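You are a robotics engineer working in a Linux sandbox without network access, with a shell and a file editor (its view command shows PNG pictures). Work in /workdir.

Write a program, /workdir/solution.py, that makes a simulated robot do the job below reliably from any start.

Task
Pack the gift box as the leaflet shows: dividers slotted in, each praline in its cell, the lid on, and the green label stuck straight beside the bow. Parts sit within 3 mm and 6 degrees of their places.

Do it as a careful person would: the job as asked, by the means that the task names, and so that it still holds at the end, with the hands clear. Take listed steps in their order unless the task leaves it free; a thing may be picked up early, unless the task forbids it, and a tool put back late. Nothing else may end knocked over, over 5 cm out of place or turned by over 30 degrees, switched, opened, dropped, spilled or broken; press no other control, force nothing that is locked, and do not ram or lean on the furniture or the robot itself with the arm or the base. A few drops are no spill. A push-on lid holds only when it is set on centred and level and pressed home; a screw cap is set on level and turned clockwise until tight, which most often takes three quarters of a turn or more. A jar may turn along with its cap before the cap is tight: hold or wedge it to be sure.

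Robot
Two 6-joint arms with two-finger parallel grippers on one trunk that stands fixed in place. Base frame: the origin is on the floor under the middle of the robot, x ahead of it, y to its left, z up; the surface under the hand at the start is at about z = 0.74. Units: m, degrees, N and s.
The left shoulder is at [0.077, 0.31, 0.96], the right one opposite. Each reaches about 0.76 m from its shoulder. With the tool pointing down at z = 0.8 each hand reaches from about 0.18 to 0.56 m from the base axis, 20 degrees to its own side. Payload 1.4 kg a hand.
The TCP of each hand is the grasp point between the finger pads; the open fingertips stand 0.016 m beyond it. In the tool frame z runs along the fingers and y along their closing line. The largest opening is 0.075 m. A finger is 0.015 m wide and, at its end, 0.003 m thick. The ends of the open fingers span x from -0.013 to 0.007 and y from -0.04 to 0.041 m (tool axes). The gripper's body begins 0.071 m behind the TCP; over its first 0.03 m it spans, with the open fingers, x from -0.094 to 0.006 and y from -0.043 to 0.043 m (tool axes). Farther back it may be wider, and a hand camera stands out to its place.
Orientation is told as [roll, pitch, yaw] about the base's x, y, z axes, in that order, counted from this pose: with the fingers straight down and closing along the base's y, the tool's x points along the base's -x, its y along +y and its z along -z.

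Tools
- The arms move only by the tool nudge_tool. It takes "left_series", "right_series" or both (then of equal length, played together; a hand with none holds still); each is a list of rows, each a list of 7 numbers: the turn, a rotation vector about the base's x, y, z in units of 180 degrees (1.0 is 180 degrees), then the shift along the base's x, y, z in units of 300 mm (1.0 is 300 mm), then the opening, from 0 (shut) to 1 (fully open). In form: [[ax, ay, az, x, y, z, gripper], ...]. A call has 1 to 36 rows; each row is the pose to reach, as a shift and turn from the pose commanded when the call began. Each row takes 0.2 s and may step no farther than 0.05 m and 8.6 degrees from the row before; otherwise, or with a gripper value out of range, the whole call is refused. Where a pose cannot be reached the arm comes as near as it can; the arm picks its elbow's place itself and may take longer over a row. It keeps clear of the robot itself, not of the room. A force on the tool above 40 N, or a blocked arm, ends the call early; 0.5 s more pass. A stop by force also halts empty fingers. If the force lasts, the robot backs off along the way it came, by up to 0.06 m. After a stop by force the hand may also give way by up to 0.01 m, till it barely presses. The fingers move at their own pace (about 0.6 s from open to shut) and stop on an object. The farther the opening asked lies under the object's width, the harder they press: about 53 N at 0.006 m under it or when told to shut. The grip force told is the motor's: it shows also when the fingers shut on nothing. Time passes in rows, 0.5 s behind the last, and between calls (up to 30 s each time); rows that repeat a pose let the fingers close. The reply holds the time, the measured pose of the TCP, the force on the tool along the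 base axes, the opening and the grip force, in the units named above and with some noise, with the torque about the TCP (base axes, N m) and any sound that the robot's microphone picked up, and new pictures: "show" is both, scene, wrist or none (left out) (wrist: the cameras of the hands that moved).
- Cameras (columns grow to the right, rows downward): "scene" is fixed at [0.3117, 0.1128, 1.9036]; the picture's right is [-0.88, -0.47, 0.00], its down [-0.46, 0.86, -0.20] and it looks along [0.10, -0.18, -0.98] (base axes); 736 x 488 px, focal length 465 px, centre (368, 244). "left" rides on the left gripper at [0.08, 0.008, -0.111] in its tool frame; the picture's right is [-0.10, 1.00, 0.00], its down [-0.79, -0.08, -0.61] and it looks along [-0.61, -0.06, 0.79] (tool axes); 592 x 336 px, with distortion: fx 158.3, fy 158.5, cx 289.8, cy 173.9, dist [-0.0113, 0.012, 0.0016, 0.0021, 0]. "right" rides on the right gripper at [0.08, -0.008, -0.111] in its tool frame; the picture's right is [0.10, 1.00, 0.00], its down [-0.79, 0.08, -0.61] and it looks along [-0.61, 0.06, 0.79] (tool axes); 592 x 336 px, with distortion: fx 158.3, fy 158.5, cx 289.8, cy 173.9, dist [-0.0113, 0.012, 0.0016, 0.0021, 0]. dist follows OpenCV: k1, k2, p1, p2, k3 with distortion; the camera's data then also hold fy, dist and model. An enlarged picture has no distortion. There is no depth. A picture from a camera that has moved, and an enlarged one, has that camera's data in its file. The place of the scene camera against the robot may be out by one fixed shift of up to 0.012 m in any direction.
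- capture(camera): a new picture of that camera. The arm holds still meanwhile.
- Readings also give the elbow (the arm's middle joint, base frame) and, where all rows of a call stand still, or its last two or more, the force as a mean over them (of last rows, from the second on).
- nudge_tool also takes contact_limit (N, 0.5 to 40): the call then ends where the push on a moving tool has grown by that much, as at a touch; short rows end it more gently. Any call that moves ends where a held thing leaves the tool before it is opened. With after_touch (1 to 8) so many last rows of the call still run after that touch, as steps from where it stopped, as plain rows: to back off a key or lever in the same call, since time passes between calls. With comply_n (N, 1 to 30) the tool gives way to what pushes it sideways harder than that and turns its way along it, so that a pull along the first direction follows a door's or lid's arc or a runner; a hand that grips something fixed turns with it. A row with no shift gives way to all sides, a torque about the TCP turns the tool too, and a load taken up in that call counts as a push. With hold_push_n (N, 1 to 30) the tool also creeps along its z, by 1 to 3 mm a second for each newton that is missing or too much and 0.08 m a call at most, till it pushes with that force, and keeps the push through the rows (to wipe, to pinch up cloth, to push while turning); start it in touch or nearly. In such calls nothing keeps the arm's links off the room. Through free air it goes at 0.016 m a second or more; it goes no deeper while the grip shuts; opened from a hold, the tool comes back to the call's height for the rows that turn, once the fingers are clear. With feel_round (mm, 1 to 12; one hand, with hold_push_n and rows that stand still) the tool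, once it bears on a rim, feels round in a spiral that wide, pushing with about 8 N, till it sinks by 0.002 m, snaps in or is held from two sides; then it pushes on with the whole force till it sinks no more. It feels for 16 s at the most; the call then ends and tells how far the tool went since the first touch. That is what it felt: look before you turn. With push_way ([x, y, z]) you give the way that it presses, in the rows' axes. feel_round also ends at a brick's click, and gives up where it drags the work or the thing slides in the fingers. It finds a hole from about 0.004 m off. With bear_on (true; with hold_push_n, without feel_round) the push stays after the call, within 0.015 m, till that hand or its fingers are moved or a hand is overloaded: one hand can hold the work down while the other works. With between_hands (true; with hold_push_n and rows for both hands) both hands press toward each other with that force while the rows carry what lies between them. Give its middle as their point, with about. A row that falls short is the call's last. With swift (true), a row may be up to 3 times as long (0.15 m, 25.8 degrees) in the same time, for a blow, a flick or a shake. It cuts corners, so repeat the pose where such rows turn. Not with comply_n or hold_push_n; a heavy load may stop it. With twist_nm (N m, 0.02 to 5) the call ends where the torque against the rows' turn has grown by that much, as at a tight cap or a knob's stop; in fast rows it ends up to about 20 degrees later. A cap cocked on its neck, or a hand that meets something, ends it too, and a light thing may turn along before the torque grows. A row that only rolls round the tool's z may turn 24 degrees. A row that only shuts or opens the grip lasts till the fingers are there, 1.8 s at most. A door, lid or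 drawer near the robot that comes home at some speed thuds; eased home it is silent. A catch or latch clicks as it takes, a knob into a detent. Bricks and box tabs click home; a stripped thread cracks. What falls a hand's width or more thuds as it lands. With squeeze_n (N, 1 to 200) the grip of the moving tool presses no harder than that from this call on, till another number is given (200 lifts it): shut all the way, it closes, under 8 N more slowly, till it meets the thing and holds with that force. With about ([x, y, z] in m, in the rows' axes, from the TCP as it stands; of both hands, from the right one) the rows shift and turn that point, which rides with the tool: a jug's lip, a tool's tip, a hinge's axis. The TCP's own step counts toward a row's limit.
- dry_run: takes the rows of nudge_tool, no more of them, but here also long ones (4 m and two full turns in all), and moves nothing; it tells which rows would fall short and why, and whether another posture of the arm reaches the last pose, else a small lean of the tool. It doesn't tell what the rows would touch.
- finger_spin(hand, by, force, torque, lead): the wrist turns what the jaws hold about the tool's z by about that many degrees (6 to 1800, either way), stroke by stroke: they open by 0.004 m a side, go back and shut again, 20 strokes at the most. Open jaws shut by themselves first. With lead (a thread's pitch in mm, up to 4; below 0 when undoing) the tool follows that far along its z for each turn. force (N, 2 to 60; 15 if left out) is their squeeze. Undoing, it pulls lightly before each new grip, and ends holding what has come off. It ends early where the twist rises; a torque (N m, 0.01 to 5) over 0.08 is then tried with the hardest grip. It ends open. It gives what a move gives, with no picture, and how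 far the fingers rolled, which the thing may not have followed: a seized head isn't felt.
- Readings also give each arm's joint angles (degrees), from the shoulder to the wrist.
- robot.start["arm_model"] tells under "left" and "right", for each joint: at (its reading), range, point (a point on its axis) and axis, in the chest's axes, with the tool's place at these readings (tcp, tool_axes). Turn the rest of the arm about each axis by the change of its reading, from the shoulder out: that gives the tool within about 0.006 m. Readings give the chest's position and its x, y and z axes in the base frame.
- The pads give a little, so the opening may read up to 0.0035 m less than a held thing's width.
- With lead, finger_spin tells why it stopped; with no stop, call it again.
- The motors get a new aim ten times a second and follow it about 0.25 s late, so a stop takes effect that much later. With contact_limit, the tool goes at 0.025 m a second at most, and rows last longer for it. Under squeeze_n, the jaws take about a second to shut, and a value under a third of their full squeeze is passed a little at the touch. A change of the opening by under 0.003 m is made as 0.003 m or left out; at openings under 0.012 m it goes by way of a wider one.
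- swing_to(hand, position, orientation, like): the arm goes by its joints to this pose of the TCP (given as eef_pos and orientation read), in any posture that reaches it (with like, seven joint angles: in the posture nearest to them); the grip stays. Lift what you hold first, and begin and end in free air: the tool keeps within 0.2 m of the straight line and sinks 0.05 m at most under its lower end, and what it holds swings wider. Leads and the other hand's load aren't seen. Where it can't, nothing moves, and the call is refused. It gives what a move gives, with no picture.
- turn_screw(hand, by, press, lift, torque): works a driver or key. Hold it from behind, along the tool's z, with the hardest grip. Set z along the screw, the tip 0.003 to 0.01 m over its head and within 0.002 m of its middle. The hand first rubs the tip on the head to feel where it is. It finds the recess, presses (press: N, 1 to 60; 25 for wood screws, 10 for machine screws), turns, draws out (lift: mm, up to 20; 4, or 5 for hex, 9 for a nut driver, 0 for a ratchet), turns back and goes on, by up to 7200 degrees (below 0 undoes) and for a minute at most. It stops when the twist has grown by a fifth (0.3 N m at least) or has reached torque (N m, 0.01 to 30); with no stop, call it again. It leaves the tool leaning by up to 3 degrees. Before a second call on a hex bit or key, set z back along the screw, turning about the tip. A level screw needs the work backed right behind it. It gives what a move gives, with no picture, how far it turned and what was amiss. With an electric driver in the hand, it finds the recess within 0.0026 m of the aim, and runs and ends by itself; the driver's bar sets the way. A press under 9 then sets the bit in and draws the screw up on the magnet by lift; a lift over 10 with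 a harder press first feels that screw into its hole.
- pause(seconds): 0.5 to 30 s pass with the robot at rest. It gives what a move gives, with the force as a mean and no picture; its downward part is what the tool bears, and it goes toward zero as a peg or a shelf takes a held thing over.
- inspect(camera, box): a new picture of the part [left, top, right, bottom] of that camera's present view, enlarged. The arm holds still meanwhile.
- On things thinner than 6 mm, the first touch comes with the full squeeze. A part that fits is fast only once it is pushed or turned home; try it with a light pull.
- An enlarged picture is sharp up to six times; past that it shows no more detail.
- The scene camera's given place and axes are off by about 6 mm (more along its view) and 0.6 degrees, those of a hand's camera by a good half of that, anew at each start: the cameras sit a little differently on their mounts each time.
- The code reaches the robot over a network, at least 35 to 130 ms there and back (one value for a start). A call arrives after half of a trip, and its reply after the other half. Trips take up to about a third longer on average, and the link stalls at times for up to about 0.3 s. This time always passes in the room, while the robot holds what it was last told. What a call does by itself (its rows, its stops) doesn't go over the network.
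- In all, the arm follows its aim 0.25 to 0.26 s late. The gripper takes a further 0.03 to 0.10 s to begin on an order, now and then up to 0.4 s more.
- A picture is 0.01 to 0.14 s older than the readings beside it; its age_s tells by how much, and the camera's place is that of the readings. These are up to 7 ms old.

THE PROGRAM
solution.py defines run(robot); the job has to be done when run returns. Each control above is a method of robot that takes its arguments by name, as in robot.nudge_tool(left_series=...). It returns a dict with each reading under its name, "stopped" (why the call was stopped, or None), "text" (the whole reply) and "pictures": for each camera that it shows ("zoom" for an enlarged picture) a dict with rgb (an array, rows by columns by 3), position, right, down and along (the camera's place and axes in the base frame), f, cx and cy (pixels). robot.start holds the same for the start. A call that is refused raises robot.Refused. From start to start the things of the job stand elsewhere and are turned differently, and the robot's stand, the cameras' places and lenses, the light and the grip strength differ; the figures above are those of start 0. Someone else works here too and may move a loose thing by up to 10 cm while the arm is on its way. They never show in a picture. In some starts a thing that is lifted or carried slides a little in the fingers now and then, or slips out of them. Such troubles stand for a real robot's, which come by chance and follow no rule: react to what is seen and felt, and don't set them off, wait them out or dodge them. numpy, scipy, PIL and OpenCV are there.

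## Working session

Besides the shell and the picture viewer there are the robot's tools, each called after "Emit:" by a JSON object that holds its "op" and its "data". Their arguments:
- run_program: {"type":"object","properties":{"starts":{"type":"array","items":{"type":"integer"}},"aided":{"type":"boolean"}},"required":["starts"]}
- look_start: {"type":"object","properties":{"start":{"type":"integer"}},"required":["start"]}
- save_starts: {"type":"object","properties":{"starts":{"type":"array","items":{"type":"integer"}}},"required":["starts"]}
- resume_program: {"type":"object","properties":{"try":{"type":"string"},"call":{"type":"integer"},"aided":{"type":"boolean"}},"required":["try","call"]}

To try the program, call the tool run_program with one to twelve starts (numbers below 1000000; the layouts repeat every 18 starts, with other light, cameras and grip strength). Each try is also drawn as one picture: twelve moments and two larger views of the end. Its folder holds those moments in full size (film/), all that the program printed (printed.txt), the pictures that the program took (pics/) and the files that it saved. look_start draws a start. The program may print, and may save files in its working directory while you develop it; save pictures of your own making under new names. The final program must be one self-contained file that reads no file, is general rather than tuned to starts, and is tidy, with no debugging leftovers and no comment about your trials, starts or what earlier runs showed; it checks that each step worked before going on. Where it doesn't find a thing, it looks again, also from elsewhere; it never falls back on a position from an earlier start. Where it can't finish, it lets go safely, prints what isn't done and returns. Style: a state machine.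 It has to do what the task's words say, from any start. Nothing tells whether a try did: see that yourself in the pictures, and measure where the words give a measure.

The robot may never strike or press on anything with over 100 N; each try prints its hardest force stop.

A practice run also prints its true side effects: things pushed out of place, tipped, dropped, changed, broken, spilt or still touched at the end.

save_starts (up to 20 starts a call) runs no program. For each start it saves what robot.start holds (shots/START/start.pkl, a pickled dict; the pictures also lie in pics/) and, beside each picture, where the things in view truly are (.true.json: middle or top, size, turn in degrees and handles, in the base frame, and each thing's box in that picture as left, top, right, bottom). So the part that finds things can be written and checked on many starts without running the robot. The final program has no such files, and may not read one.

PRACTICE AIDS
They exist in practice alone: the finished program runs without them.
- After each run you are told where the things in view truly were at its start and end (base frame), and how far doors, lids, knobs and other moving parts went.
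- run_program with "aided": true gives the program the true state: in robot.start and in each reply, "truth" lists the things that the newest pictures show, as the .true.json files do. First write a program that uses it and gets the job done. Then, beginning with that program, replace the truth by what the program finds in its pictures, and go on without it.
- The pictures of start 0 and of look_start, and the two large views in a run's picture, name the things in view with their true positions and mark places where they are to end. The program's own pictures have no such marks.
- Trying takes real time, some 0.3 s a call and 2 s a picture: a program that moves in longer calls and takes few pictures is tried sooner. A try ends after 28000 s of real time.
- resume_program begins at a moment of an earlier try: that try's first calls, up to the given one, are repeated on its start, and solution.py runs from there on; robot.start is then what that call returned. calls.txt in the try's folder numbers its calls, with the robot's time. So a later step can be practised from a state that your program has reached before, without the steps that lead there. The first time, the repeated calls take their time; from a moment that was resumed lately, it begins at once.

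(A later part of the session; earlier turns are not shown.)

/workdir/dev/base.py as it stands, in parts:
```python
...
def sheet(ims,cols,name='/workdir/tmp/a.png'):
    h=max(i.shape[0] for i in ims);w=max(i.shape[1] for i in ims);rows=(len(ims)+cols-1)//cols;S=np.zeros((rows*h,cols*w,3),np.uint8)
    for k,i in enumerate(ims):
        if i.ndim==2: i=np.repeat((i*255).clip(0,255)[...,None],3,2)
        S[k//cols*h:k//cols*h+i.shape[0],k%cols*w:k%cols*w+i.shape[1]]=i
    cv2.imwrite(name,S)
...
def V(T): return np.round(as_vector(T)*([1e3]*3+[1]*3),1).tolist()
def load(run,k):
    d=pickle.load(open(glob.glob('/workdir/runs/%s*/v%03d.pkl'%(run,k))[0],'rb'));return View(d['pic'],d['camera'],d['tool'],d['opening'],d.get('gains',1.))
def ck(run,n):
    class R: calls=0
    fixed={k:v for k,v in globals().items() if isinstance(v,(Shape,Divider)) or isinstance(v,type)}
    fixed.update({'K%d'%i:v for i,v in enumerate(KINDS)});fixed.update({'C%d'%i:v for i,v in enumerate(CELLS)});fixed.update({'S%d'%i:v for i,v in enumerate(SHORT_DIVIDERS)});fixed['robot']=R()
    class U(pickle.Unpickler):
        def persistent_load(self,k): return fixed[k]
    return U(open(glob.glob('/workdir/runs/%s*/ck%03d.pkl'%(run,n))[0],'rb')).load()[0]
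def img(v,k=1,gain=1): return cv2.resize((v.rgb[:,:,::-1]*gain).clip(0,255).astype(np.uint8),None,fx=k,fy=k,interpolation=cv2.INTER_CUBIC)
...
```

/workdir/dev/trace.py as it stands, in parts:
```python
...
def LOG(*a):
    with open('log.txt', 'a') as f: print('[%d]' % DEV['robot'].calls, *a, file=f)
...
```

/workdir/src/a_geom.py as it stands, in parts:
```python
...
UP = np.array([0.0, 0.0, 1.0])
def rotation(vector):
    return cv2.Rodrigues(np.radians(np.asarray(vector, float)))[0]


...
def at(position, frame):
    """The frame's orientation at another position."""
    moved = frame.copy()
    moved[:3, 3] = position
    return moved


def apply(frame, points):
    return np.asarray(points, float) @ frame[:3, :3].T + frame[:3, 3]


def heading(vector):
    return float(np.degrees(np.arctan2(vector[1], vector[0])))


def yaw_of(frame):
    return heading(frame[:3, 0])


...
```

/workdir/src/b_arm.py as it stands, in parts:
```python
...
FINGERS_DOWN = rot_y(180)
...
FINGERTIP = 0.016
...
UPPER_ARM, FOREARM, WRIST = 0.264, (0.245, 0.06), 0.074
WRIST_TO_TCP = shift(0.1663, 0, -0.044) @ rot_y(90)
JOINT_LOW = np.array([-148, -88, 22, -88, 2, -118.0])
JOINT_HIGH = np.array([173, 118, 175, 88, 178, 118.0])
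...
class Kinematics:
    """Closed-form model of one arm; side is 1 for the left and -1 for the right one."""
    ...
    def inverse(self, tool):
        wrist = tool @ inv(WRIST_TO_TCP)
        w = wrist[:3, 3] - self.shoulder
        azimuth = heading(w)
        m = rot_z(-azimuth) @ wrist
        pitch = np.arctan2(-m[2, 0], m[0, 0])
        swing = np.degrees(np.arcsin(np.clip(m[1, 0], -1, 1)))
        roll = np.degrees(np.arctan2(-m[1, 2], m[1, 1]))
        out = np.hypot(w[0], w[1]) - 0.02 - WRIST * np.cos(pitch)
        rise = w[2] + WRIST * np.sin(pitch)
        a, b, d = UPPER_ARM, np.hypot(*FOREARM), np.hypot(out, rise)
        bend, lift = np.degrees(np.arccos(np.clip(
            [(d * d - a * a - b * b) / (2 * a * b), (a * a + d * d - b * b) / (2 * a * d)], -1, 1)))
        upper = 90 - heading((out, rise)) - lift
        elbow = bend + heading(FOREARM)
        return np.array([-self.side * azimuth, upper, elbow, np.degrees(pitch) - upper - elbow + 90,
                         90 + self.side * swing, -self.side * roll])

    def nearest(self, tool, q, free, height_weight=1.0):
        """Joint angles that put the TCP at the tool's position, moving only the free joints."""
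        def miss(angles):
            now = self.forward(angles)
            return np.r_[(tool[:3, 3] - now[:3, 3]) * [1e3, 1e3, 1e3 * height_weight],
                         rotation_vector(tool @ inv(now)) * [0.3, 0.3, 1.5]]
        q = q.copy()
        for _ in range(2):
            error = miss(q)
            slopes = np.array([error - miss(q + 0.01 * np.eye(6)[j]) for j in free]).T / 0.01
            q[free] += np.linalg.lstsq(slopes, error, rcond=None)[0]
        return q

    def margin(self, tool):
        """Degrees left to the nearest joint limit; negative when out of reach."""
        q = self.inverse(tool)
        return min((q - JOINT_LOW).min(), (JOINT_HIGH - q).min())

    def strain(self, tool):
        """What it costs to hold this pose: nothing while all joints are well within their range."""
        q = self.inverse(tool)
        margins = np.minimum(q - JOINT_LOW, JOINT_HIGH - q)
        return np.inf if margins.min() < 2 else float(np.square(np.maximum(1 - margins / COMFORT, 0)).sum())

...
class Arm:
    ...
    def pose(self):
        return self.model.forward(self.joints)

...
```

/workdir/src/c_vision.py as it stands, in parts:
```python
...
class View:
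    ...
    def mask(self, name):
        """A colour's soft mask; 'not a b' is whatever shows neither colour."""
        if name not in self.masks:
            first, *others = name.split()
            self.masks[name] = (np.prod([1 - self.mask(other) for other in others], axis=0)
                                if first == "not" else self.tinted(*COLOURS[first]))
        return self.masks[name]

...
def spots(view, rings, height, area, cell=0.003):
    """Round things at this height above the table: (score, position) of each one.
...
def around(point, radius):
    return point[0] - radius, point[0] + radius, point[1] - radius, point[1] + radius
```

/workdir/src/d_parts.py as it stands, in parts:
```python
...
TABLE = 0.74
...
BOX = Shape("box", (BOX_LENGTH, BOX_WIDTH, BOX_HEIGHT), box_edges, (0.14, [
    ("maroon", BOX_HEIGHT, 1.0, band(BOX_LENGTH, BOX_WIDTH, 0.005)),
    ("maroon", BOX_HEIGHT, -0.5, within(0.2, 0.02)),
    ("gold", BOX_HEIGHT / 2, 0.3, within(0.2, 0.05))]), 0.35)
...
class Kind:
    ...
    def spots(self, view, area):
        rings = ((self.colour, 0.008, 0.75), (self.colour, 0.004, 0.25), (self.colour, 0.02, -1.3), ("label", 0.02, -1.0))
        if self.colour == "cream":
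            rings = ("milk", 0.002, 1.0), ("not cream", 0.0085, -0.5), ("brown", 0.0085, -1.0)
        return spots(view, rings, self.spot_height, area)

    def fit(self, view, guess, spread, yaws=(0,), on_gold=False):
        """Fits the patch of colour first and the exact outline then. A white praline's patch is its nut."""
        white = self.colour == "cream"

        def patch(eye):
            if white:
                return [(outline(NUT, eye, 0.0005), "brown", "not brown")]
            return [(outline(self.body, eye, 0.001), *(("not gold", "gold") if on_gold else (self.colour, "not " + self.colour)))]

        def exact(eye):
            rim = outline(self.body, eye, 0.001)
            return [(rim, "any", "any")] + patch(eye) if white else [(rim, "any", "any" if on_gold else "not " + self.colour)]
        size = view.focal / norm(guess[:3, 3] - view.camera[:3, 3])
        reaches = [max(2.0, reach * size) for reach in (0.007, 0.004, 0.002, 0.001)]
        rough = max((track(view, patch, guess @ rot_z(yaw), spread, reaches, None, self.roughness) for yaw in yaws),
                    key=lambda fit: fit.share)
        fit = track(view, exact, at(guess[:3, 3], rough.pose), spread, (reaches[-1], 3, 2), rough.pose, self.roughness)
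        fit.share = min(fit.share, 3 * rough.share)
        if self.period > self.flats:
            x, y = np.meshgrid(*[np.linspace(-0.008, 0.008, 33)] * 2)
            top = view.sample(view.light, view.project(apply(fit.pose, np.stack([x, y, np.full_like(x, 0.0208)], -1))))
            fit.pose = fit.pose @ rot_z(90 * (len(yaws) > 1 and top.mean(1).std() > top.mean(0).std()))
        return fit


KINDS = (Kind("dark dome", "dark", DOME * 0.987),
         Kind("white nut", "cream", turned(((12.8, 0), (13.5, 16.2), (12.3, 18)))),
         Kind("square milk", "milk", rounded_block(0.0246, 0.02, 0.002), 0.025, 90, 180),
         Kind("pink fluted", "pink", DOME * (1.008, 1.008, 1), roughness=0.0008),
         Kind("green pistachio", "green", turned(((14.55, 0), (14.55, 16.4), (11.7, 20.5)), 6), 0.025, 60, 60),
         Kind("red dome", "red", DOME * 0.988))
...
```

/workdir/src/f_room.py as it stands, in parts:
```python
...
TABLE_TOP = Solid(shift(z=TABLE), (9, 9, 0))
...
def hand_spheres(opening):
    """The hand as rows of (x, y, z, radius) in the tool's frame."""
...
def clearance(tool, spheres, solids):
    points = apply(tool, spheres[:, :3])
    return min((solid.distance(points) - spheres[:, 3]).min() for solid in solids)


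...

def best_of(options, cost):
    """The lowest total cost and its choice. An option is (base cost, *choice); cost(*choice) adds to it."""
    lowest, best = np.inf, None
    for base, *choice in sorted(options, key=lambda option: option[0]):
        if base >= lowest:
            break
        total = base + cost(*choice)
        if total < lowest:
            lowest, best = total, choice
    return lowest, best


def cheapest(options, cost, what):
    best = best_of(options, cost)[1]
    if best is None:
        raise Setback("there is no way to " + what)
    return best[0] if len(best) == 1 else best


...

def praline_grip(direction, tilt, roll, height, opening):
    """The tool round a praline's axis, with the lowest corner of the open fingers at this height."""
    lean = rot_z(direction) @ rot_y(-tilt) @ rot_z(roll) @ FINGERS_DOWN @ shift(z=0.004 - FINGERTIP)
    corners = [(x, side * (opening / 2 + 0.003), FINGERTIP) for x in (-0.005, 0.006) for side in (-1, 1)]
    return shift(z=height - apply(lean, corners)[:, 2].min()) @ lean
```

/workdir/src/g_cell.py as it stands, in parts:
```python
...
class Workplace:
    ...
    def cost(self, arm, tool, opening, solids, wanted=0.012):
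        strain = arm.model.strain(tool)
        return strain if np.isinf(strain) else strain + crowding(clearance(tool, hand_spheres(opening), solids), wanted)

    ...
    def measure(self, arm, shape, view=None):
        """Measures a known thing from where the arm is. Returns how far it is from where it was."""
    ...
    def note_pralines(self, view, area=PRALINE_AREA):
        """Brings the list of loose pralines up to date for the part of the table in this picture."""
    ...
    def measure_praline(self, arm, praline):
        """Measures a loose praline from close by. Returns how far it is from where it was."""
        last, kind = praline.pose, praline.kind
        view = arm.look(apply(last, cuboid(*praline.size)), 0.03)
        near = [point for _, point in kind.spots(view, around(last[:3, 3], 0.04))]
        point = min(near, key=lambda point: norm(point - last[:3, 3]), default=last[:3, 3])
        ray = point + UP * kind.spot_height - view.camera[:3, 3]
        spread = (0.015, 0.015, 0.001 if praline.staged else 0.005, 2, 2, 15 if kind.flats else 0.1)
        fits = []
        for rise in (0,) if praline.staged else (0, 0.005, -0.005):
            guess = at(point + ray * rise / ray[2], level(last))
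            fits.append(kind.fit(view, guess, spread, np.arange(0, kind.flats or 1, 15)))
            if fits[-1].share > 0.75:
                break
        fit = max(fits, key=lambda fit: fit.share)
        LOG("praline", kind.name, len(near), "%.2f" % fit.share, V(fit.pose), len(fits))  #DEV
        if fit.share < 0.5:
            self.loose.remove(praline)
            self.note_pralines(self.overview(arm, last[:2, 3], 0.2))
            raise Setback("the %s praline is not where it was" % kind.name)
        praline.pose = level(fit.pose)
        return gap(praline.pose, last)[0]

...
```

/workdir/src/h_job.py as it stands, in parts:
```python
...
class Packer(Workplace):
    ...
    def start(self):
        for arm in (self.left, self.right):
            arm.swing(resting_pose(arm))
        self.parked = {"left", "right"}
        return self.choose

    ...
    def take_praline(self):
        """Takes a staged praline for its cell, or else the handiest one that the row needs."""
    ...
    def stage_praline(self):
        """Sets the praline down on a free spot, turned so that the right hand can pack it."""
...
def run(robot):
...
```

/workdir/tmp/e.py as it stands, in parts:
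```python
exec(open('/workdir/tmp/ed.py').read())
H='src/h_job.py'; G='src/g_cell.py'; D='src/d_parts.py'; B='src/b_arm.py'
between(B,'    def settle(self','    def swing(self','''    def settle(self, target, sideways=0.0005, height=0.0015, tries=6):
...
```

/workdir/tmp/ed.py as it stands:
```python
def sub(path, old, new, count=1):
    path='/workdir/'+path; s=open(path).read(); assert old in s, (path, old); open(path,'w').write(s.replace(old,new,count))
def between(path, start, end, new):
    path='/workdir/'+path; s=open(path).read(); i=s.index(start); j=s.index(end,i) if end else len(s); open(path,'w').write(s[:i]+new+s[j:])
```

```bash
cd /workdir && cat > tmp/times.py <<'E'
import sys,collections
for R in sys.argv[1:]:
    rows=[l.split()[2:] for l in open('runs/%s/log.txt'%R) if ' STATE ' in l]
    T=collections.defaultdict(lambda:[0,0,0])
    for a,b in zip(rows,rows[1:]):
        T[a[0]][0]+=1;T[a[0]][1]+=float(b[1])-float(a[1]);T[a[0]][2]+=float(b[2])-float(a[2])
    print(R,'; '.join('%s %dx %.0f/%.0f'%(k,*v) for k,v in T.items() if v[1]>5))
E
python3 tmp/times.py 030_start40 029_start13
cat > tmp/q.py <<'E'
exec(open('/workdir/dev/base.py').read())
import cProfile,pstats
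job=ck('030_start32',380)
class Stop(Exception): pass
def stop(*a,**k): raise Stop
job.travel=stop
def f():
    try: job.stage_praline()
    except Stop: pass
cProfile.run('f()','/tmp/p'); pstats.Stats('/tmp/p').sort_stats('cumtime').print_stats(14)
job=ck('030_start32',372); job.travel=stop; job.placed=None
def f():
    try: job.take_praline()
    except Stop: pass
t=time.time();f();print(time.time()-t)
v=load('030_start32',405)
t=time.time();job.note_pralines(v);print('note',time.time()-t)
t=time.time();job.measure(job.right,BOX,load('030_start32',404));print('measure',time.time()-t)
E
python3 tmp/q.py | cut -c1-150; cat src/a_geom.py
```

```text
030_start40 calibrate_right 1x 56/63; survey_near 1x 28/35; take_box 1x 22/14; set_box 1x 13/12; calibrate_left 1x 48/44; take_divider 6x 96/68; show_divider 7x 71/72; insert_divider 7x 251/262; recover 8x 41/30; survey_far 1x 35/40; take_praline 28x 529/373; stage_praline 11x 124/113; place_praline 11x 159/163; check_praline 15x 79/84; centre_praline 4x 86/104
029_start13 calibrate_right 1x 56/64; survey_near 1x 29/41; take_box 1x 18/8; set_box 1x 9/8; calibrate_left 1x 48/46; take_divider 15x 118/95; pull_rack 8x 163/128; recover 10x 51/37; look_again 4x 11/44; show_divider 11x 111/124; insert_divider 11x 373/431; survey_far 1x 35/45; take_praline 24x 455/284; stage_praline 12x 172/183; place_praline 12x 182/171; check_praline 12x 36/33; take_lid 1x 27/27; set_lid 1x 28/39; take_label 1x 40/39; aim_label 1x 30/40; lay_label 1x 75/172; press_label 1x 26/25
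Sat Dec 26 05:09:48 2026    /tmp/p

         3007256 function calls (3006981 primitive calls) in 21.827 seconds

   Ordered by: cumulative time
   List reduced from 128 to 14 due to restriction <14>

   ncalls  tottime  percall  cumtime  percall filename:lineno(function)
        1    0.000    0.000   21.828   21.828 {built-in method builtins.exec}
        1    0.000    0.000   21.828   21.828 <string>:1(<module>)
        1    0.000    0.000   21.828   21.828 /workdir/tmp/q.py:7(f)
        1    0.010    0.010   21.828   21.828 /workdir/src/h_job.py:362(stage_praline)
        1    0.000    0.000   21.753   21.753 /workdir/src/f_room.py:62(cheapest)
    276/1    0.012    0.000   21.753   21.753 /workdir/src/f_room.py:50(best_of)
      314    0.034    0.000   21.750    0.069 /workdir/src/h_job.py:367(cost)
      275    1.245    0.005   20.375    0.074 /workdir/src/h_job.py:309(packing_grip)
   120743    1.120    0.000    9.981    0.000 /workdir/src/a_geom.py:30(pose)
    28914    0.523    0.000    9.954    0.000 /workdir/src/b_arm.py:69(strain)
   112518    0.142    0.000    9.599    0.000 /workdir/src/a_geom.py:49(rot_z)
    28916    2.648    0.000    8.962    0.000 /workdir/src/b_arm.py:33(inverse)
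   120743    0.543    0.000    7.686    0.000 /workdir/src/a_geom.py:22(rotation)
   120744    6.820    0.000    6.820    0.000 {Rodrigues}


0.18396925926208496
note 1.7618272304534912
measure 0.1500401496887207
"""Packs the praline gift box: dividers, pralines, lid and label, in the leaflet's order.

The hand cameras find everything and steer every grasp and placement: edge models of the parts
are fitted to enlarged pictures. The right hand packs; the left one fetches and brings the label.
Poses are 4x4 matrices in the base frame; lengths are in metres, angles in degrees.
"""
from collections import Counter
from dataclasses import dataclass
from functools import cached_property, lru_cache
from itertools import product

import cv2
import numpy as np
from numpy.linalg import inv, norm
from scipy.optimize import least_squares

# ---------------------------------------------------------------------------- geometry

UP = np.array([0.0, 0.0, 1.0])


def rotation(vector):
    return cv2.Rodrigues(np.radians(np.asarray(vector, float)))[0]


def rotation_vector(matrix):
    return np.degrees(cv2.Rodrigues(np.ascontiguousarray(matrix[:3, :3]))[0].ravel())


def pose(position=(0, 0, 0), turn=(0, 0, 0)):
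    matrix = np.eye(4)
    matrix[:3, :3] = rotation(turn)
    matrix[:3, 3] = position
    return matrix


def shift(x=0.0, y=0.0, z=0.0):
    return pose((x, y, z))


def rot_x(angle):
    return pose(turn=(angle, 0, 0))


def rot_y(angle):
    return pose(turn=(0, angle, 0))


def rot_z(angle):
    return pose(turn=(0, 0, angle))


def at(position, frame):
    """The frame's orientation at another position."""
    moved = frame.copy()
    moved[:3, 3] = position
    return moved


def apply(frame, points):
    return np.asarray(points, float) @ frame[:3, :3].T + frame[:3, 3]


def heading(vector):
    return float(np.degrees(np.arctan2(vector[1], vector[0])))


def yaw_of(frame):
    return heading(frame[:3, 0])


def wrap(angle, period=360.0):
    return (angle + period / 2) % period - period / 2


def unit(vector):
    return vector / (norm(vector, axis=-1, keepdims=True) + 1e-12)


def gap(a, b):
    """Distance and angle between two poses."""
    return norm(a[:3, 3] - b[:3, 3]), norm(rotation_vector(b @ inv(a)))


def blend(a, b, share):
    turned = pose(turn=share * rotation_vector(b @ inv(a))) @ a
    return at(a[:3, 3] + share * (b[:3, 3] - a[:3, 3]), turned)


def ramp(value, low, high):
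    return np.clip((value - low) / (high - low), 0, 1)


class Setback(Exception):
    """A step did not work out; the state machine looks again and retries it."""
```

```bash
cd /workdir && cat > tmp/e1.py <<'E'
exec(open('/workdir/tmp/ed.py').read())
a='src/a_geom.py'
between(a,'def rotation(vector):','def at(position','''def pose(position=(0, 0, 0), turn=(0, 0, 0)):
    """A pose from its position and its rotation vector."""
    angle = math.hypot(*turn)
    x, y, z = (float(part) / (angle or 1) for part in turn)
    c, s = math.cos(math.radians(angle)), math.sin(math.radians(angle))
    k = 1 - c
    return np.array([(c + k * x * x, k * x * y - s * z, k * x * z + s * y, position[0]),
                     (k * x * y + s * z, c + k * y * y, k * y * z - s * x, position[1]),
                     (k * x * z - s * y, k * y * z + s * x, c + k * z * z, position[2]),
                     (0, 0, 0, 1)])


def rotation_vector(frame):
    return np.degrees(cv2.Rodrigues(np.ascontiguousarray(frame[:3, :3]))[0].ravel())


def shift(x=0.0, y=0.0, z=0.0):
    return pose((x, y, z))


def rot_x(angle):
    return pose(turn=(angle, 0, 0))


def rot_y(angle):
    return pose(turn=(0, angle, 0))


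def rot_z(angle):
    return pose(turn=(0, 0, angle))


''')
sub(a,"from collections import","import math\nfrom collections import")
sub(a,"return float(np.degrees(np.arctan2(vector[1], vector[0])))","return math.degrees(math.atan2(vector[1], vector[0]))")
b='src/b_arm.py'
between(b,"        wrist = tool @ inv(WRIST_TO_TCP)","    def nearest",'''        wrist = tool @ TCP_TO_WRIST
        x, y, z = (wrist[:3, 3] - self.shoulder).tolist()
        azimuth = heading((x, y))
        m = (rot_z(-azimuth) @ wrist).tolist()
        pitch = math.atan2(-m[2][0], m[0][0])
        swing, roll = heading((math.hypot(m[0][0], m[2][0]), m[1][0])), heading((m[1][1], -m[1][2]))
        out, rise = math.hypot(x, y) - 0.02 - WRIST * math.cos(pitch), z + WRIST * math.sin(pitch)
        a, b, d = UPPER_ARM, math.hypot(*FOREARM), math.hypot(out, rise)
        bend, lift = (math.degrees(math.acos(max(-1, min(cosine, 1))))
                      for cosine in ((d * d - a * a - b * b) / (2 * a * b), (a * a + d * d - b * b) / (2 * a * d)))
        upper, elbow = 90 - heading((out, rise)) - lift, bend + heading(FOREARM)
        return np.array([-self.side * azimuth, upper, elbow, math.degrees(pitch) - upper - elbow + 90,
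                         90 + self.side * swing, -self.side * roll])

''')
sub(b,"JOINT_LOW =","TCP_TO_WRIST = inv(WRIST_TO_TCP)\nJOINT_LOW =")
f='src/f_room.py'
sub(f,"def praline_grip(","@lru_cache(maxsize=5000)\ndef praline_grip(")
E
python3 tmp/e1.py; grep -n "rotation(" src/*.py dev/trace.py dev/base.py; grep -n "margin(" src/*.py; python3 tmp/q.py | cut -c1-150; cat src/e_calib.py
```

```text
src/b_arm.py:62:    def margin(self, tool):
Sat Dec 26 05:10:15 2026    /tmp/p

         3186845 function calls (3186570 primitive calls) in 8.774 seconds

   Ordered by: cumulative time
   List reduced from 128 to 14 due to restriction <14>

   ncalls  tottime  percall  cumtime  percall filename:lineno(function)
        1    0.000    0.000    8.775    8.775 {built-in method builtins.exec}
        1    0.000    0.000    8.775    8.775 <string>:1(<module>)
        1    0.000    0.000    8.775    8.775 /workdir/tmp/q.py:7(f)
        1    0.008    0.008    8.775    8.775 /workdir/src/h_job.py:362(stage_praline)
        1    0.000    0.000    8.732    8.732 /workdir/src/f_room.py:62(cheapest)
    276/1    0.013    0.000    8.732    8.732 /workdir/src/f_room.py:50(best_of)
      314    0.042    0.000    8.728    0.028 /workdir/src/h_job.py:367(cost)
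      275    0.953    0.003    7.151    0.026 /workdir/src/h_job.py:309(packing_grip)
    28914    0.519    0.000    3.096    0.000 /workdir/src/b_arm.py:67(strain)
      596    0.008    0.000    2.680    0.004 /workdir/src/f_room.py:40(clearance)
    58428    0.061    0.000    2.667    0.000 {built-in method builtins.min}
    16688    0.108    0.000    2.606    0.000 /workdir/src/f_room.py:42(<genexpr>)
    16118    1.463    0.000    2.384    0.000 /workdir/src/f_room.py:13(distance)
    28916    0.866    0.000    2.201    0.000 /workdir/src/b_arm.py:34(inverse)


0.04947209358215332
note 1.7319037914276123
measure 0.13676762580871582


# ---------------------------------------------------------------------------- calibration

TABLE_HUE = (0.02, -0.15)
FINGERTIPS = np.array([(0.006, y, z) for y in (-0.045, 0.045) for z in (0.016, -0.012)])


def calibrate_mount(arm):
    """Finds the camera's true place on the hand from the look of the open fingertips, if it can."""
    view = arm.look(apply(arm.pose, FINGERTIPS))
    tool, view.tool = view.tool, None
    fit = track(view, finger_edges, tool, [0.005] * 3 + [0.3] * 3, (30, 16, 8, 4, 2))
    LOG("mount %.2f" % fit.share, V(inv(tool) @ fit.pose))  #DEV
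    if fit.share > 0.7:
        arm.mount = inv(fit.pose) @ view.camera
    return fit.share > 0.7


def balance_colours(arm):
    """Scales the camera's colours so that the table, which fills most of this view, looks as usual."""
    arm.gains = np.ones(3)
    view = arm.look([(x, y, TABLE) for x in (0.25, 0.42) for y in (-0.15, 0.15)], 0)
    bright = view.light > np.percentile(view.light, 40)
    gains = np.exp([TABLE_HUE[0] - np.median(view.u[bright]), 0, TABLE_HUE[1] - np.median(view.v[bright])])
    arm.gains = gains / gains.mean()


def calibrate_joints(arm, sightings, box, box_spread):
    """Finds the arm's errors with which all sightings agree on one box that stands on the table.

    The errors are joint offsets and a displacement, which together leave the TCP nearly right in
    the middle of the work area. A sighting is (joint readings, box in the tool's frame, covariance).
    Returns the box's pose and how far the sightings, but for the worst, are off it.
    """
    scale = np.r_[0.7, 1, 1, 2.5, 2, 2.5, [0.004] * 3, box_spread]
    whiteners = [inv(np.linalg.cholesky(4 * covariance + np.diag([0.001] * 3 + [0.25] * 3) ** 2))
                 for _, _, covariance in sightings]
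    middle = arm.stated.inverse(arm.facing((0.42, 0.1 * arm.stated.side, 0.86), 10))

    def unpack(x):
        moved = arm.stated.forward(middle + x[:6]) - arm.stated.forward(middle)
        return Kinematics(arm.stated.side, x[6:9] - moved[:3, 3]), box @ pose((x[9], x[10], 0), UP * x[11])

    def errors(x):
        model, placed = unpack(x)
        return np.array([as_vector(inv(model.forward(q + x[:6]) @ seen) @ placed) for q, seen, _ in sightings])

    def misses(y):
        scaled = [white @ error for white, error in zip(whiteners, errors(y * scale))]
        return np.concatenate([y] + [miss / (1 + miss @ miss / 12) ** 0.25 for miss in scaled])
    x = least_squares(misses, np.zeros(12), max_nfev=30).x * scale
    (arm.model, placed), arm.offsets = unpack(x), x[:6]
    return placed, float(np.sort(norm(errors(x)[:, :3], axis=1))[-2])
```

```bash
cd /workdir && cat > tmp/q.py <<'E'
exec(open('/workdir/dev/base.py').read())
lay=pickle.load(open('tmp/lay.pkl','rb'))
rs=sorted([(round(float(np.hypot(x['centre'][0]-.06,x['centre'][1]-.3)),3),i,x['name'][:5],x['centre'],x['yaw']) for i,l in enumerate(lay) for x in l if 'praline' in x['name'] and 'box' not in x['name']],reverse=True)
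for r in rs[:10]: print(r)
K=Kinematics(1)
for roll in (0,10,15,20,25,30,35,40):
  for opening in (.036,):
    best=None
    for tilt in np.arange(45,75,1.):
      for h in np.arange(.008,.0161,.001):
        g=shift(z=h)@rot_y(-tilt)@rot_z(roll)@FINGERS_DOWN@shift(z=.004-FINGERTIP)
        c=clearance(shift(z=TABLE)@g,hand_spheres(opening),[TABLE_TOP])
        if c<.001: continue
        for r in np.arange(.76,.66,-.001):
            for d in (0,-5,-10,5,10):
                if K.margin(pose((.06+r,.3,TABLE),UP*d)@g)>2:
                    if best is None or r>best[0]: best=(round(r,3),tilt,round(h,3),d,round(c,4))
                    break
            else: continue
            break
    print(roll,opening,best)
j=ck('030_start40',655); print(j.left.model.shoulder,j.left.offsets, j.left.mount)
st=pickle.load(open('shots/4/start.pkl','rb')); print([ (x['at'],x['range']) for x in st['arm_model']['left']['joints']] if 'joints' in st['arm_model']['left'] else st['arm_model']['left'])
E
python3 tmp/q.py | cut -c1-400
```

```text
(0.74, 4, 'white', [0.789, 0.172, 0.749], -41.0)
(0.715, 2, 'white', [0.768, 0.198, 0.749], 100.0)
(0.675, 4, 'green', [0.715, 0.138, 0.75], -19.0)
(0.668, 12, 'white', [0.725, 0.238, 0.749], 97.0)
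(0.666, 8, 'white', [0.72, 0.213, 0.749], 92.0)
(0.661, 2, 'white', [0.721, 0.277, 0.749], 19.0)
(0.659, 8, 'green', [0.692, 0.114, 0.75], 154.0)
(0.655, 9, 'green', [0.706, 0.194, 0.75], 143.0)
(0.651, 15, 'green', [0.675, 0.087, 0.75], 143.0)
(0.651, 5, 'white', [0.696, 0.16, 0.749], -82.0)
0 0.036 (np.float64(0.715), np.float64(55.0), np.float64(0.015), 0, np.float64(0.0012))
10 0.036 (np.float64(0.715), np.float64(55.0), np.float64(0.014), 0, np.float64(0.0013))
15 0.036 (np.float64(0.719), np.float64(56.0), np.float64(0.016), 5, np.float64(0.0019))
20 0.036 (np.float64(0.723), np.float64(57.0), np.float64(0.016), 5, np.float64(0.0011))
25 0.036 (np.float64(0.724), np.float64(57.0), np.float64(0.016), 5, np.float64(0.0018))
30 0.036 (np.float64(0.713), np.float64(53.0), np.float64(0.016), 5, np.float64(0.0011))
35 0.036 (np.float64(0.693), np.float64(46.0), np.float64(0.016), 10, np.float64(0.001))
40 0.036 None
[0.05 0.3  0.97] [ 0.49  0.69  0.38 -1.2   2.58 -1.64] [[-0.1  -0.79 -0.61  0.08]
 [ 1.   -0.07 -0.06  0.01]
 [ 0.   -0.61  0.79 -0.11]
 [ 0.    0.    0.    1.  ]]
{'at': [-30.88, 5.98, 0.0, 103.95, 71.0, 90.54, -30.32], 'range': [[-148.0, 173.0], [-88.0, 118.0], [0.0, 0.0], [2.0, 175.0], [-88.0, 88.0], [2.0, 178.0], [-118.0, 118.0]], 'point': [[0.06, 0.3, -0.0409], [0.0772, 0.3102, 0.0], [0.0772, 0.3102, 0.0], [0.1008, 0.3244, 0.2626], [0.316, 0.4531, 0.2354], [0.3489, 0.4727, 0.1608], [0.3143, 0.4524, 0.1262]], 'axis': [[0.0, 0.0, -1.0], [-0.5132, 0.8583, 
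```

```bash
cd /workdir && cat > tmp/q.py <<'E'
exec(open('/workdir/dev/base.py').read())
R='030_start40'
ims=[]
for k in (658,678,680,684,696):
    v=load(R,k); kind=KINDS[1]
    print(k,V(v.camera)[:3],[(round(s,2),p[:2].round(3)) for s,p in kind.spots(v,around((.78,.17),.06))])
    ims+=[img(v),np.dstack([v.mask('milk'),v.mask('cream'),v.mask('brown')])*255]
sheet([cv2.resize(i.astype(np.uint8),None,fx=.6,fy=.6) for i in ims],4)
E
python3 tmp/q.py | cut -c1-400
```

```text
658 [642.4, 120.4, 794.7] []
678 [658.6, 108.1, 801.2] [(0.58, array([0.77, 0.15]))]
680 [528.7, 224.6, 923.2] [(0.75, array([0.78, 0.17]))]
684 [649.8, 115.5, 795.0] []
696 [648.9, 112.9, 797.8] []
```

View /workdir/tmp/a.png

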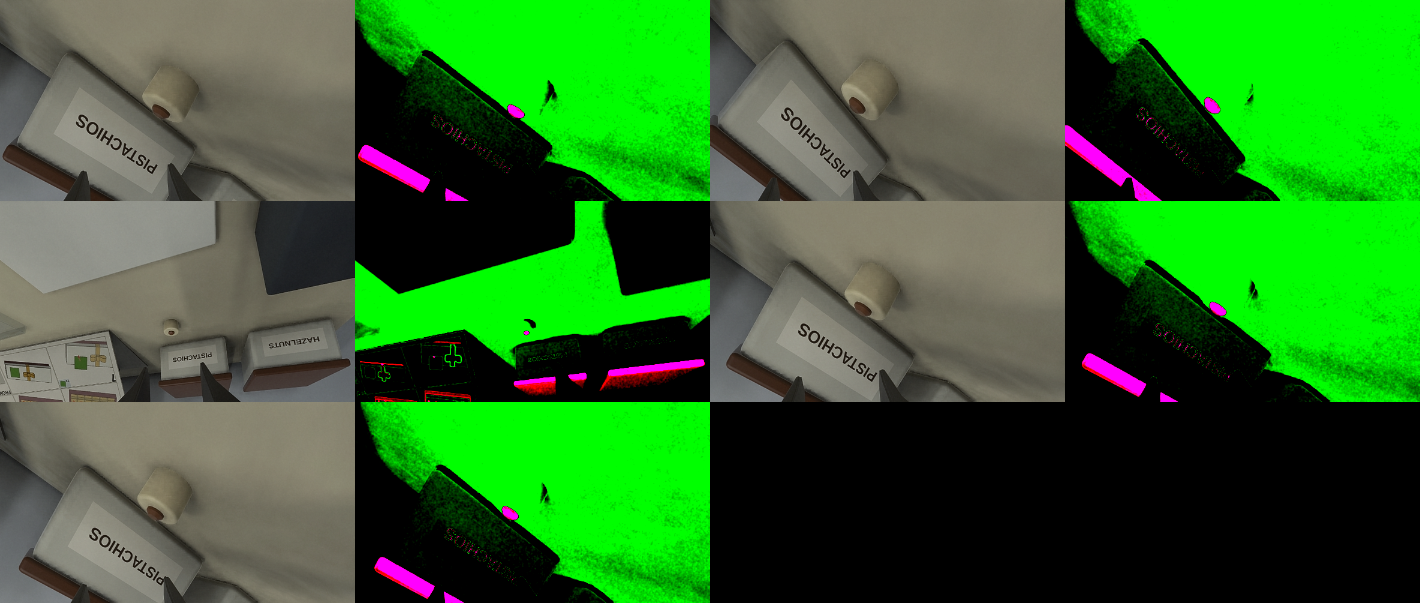

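```bash
cd /workdir && cat > tmp/e1.py <<'E'
exec(open('/workdir/tmp/ed.py').read())
b='src/b_arm.py'
between(b,"    def margin(self, tool):","    def strain","")
d='src/d_parts.py'
sub(d,'''rings = ("milk", 0.002, 1.0), ("not cream", 0.0085, -0.5), ("brown", 0.0085, -1.0)''','''rings = ("milk", 0.0012, 1.0), ("not cream", 0.0085, -0.4), ("brown", 0.0085, -1.0)''')
sub(d,'''    def fit(self, view, guess, spread, yaws=(0,), on_gold=False):''','''    def locate(self, view, spot, rises, spread, yaw=0.0):
        """The best fit along the line of sight to a spot, tried at these heights above the table."""
        ray, fits = spot + UP * self.spot_height - view.camera[:3, 3], []
        for rise in rises:
            guess = pose(spot + ray * rise / ray[2], UP * yaw)
            fits.append(self.fit(view, guess, (*spread, 15 if self.flats else 0.1), np.arange(0, self.flats or 1, 15)))
            if fits[-1].share > 0.8:
                break
        return max(fits, key=lambda fit: fit.share)

    def fit(self, view, guess, spread, yaws=(0,), on_gold=False):''')
f='src/f_room.py'
sub(f,'''def best_of(options, cost):
    """The lowest total cost and its choice. An option is (base cost, *choice); cost(*choice) adds to it."""
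''','''def best_of(options, cost, slack=0.0):
    """The lowest total cost, to within the slack, and its choice.

    An option is (base cost, *choice), and cost(*choice) adds to it.
    """
''')
sub(f,"if base >= lowest:","if base + slack >= lowest:")
sub(f,"def cheapest(options, cost, what):\n    best = best_of(options, cost)[1]","def cheapest(options, cost, what, slack=0.0):\n    best = best_of(options, cost, slack)[1]")
between(f,"@lru_cache(maxsize=5000)",None,'''def round_grip(direction, tilt, height):
    """The tool round an upright axis, with the fingers' lowest corner at this height."""
    lean = rot_z(direction) @ rot_y(-tilt) @ FINGERS_DOWN @ shift(z=0.004 - FINGERTIP)
    return shift(z=height - apply(lean, (0.006, 0, FINGERTIP))[2]) @ lean


def hook_grip(direction, tilt, roll, beyond):
    """The shut fingers, lying flat, with their tips this far beyond a praline's axis and just under its top."""
    return rot_z(direction) @ shift(beyond, 0, 0.016) @ rot_y(-tilt) @ rot_z(roll) @ FINGERS_DOWN @ shift(z=-FINGERTIP)
''')
g='src/g_cell.py'
between(g,"        ray = point + UP * kind.spot_height","        if fit.share < 0.5:",'''        if praline.staged:
            fit = kind.locate(view, point, (0,), (0.015, 0.015, 0.001, 2, 2), yaw_of(last))
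        else:
            rises = last[2, 3] - TABLE + np.array([0, 0.005, -0.005, 0.012, -0.012])
            fit = kind.locate(view, point if near else (*point[:2], TABLE), rises, (0.015, 0.015, 0.005, 2, 2), yaw_of(last))
        LOG("praline", kind.name, len(near), "%.2f" % fit.share, V(fit.pose))  #DEV
''')
E
python3 tmp/e1.py; sed -n '/def measure_praline/,/return gap/p' src/g_cell.py
```

```text
    def measure_praline(self, arm, praline):
        """Measures a loose praline from close by. Returns how far it is from where it was."""
        last, kind = praline.pose, praline.kind
        view = arm.look(apply(last, cuboid(*praline.size)), 0.03)
        near = [point for _, point in kind.spots(view, around(last[:3, 3], 0.04))]
        point = min(near, key=lambda point: norm(point - last[:3, 3]), default=last[:3, 3])
        if praline.staged:
            fit = kind.locate(view, point, (0,), (0.015, 0.015, 0.001, 2, 2), yaw_of(last))
        else:
            rises = last[2, 3] - TABLE + np.array([0, 0.005, -0.005, 0.012, -0.012])
            fit = kind.locate(view, point if near else (*point[:2], TABLE), rises, (0.015, 0.015, 0.005, 2, 2), yaw_of(last))
        LOG("praline", kind.name, len(near), "%.2f" % fit.share, V(fit.pose))  #DEV
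        if fit.share < 0.5:
            self.loose.remove(praline)
            self.note_pralines(self.overview(arm, last[:2, 3], 0.2))
            raise Setback("the %s praline is not where it was" % kind.name)
        praline.pose = level(fit.pose)
        return gap(praline.pose, last)[0]
```

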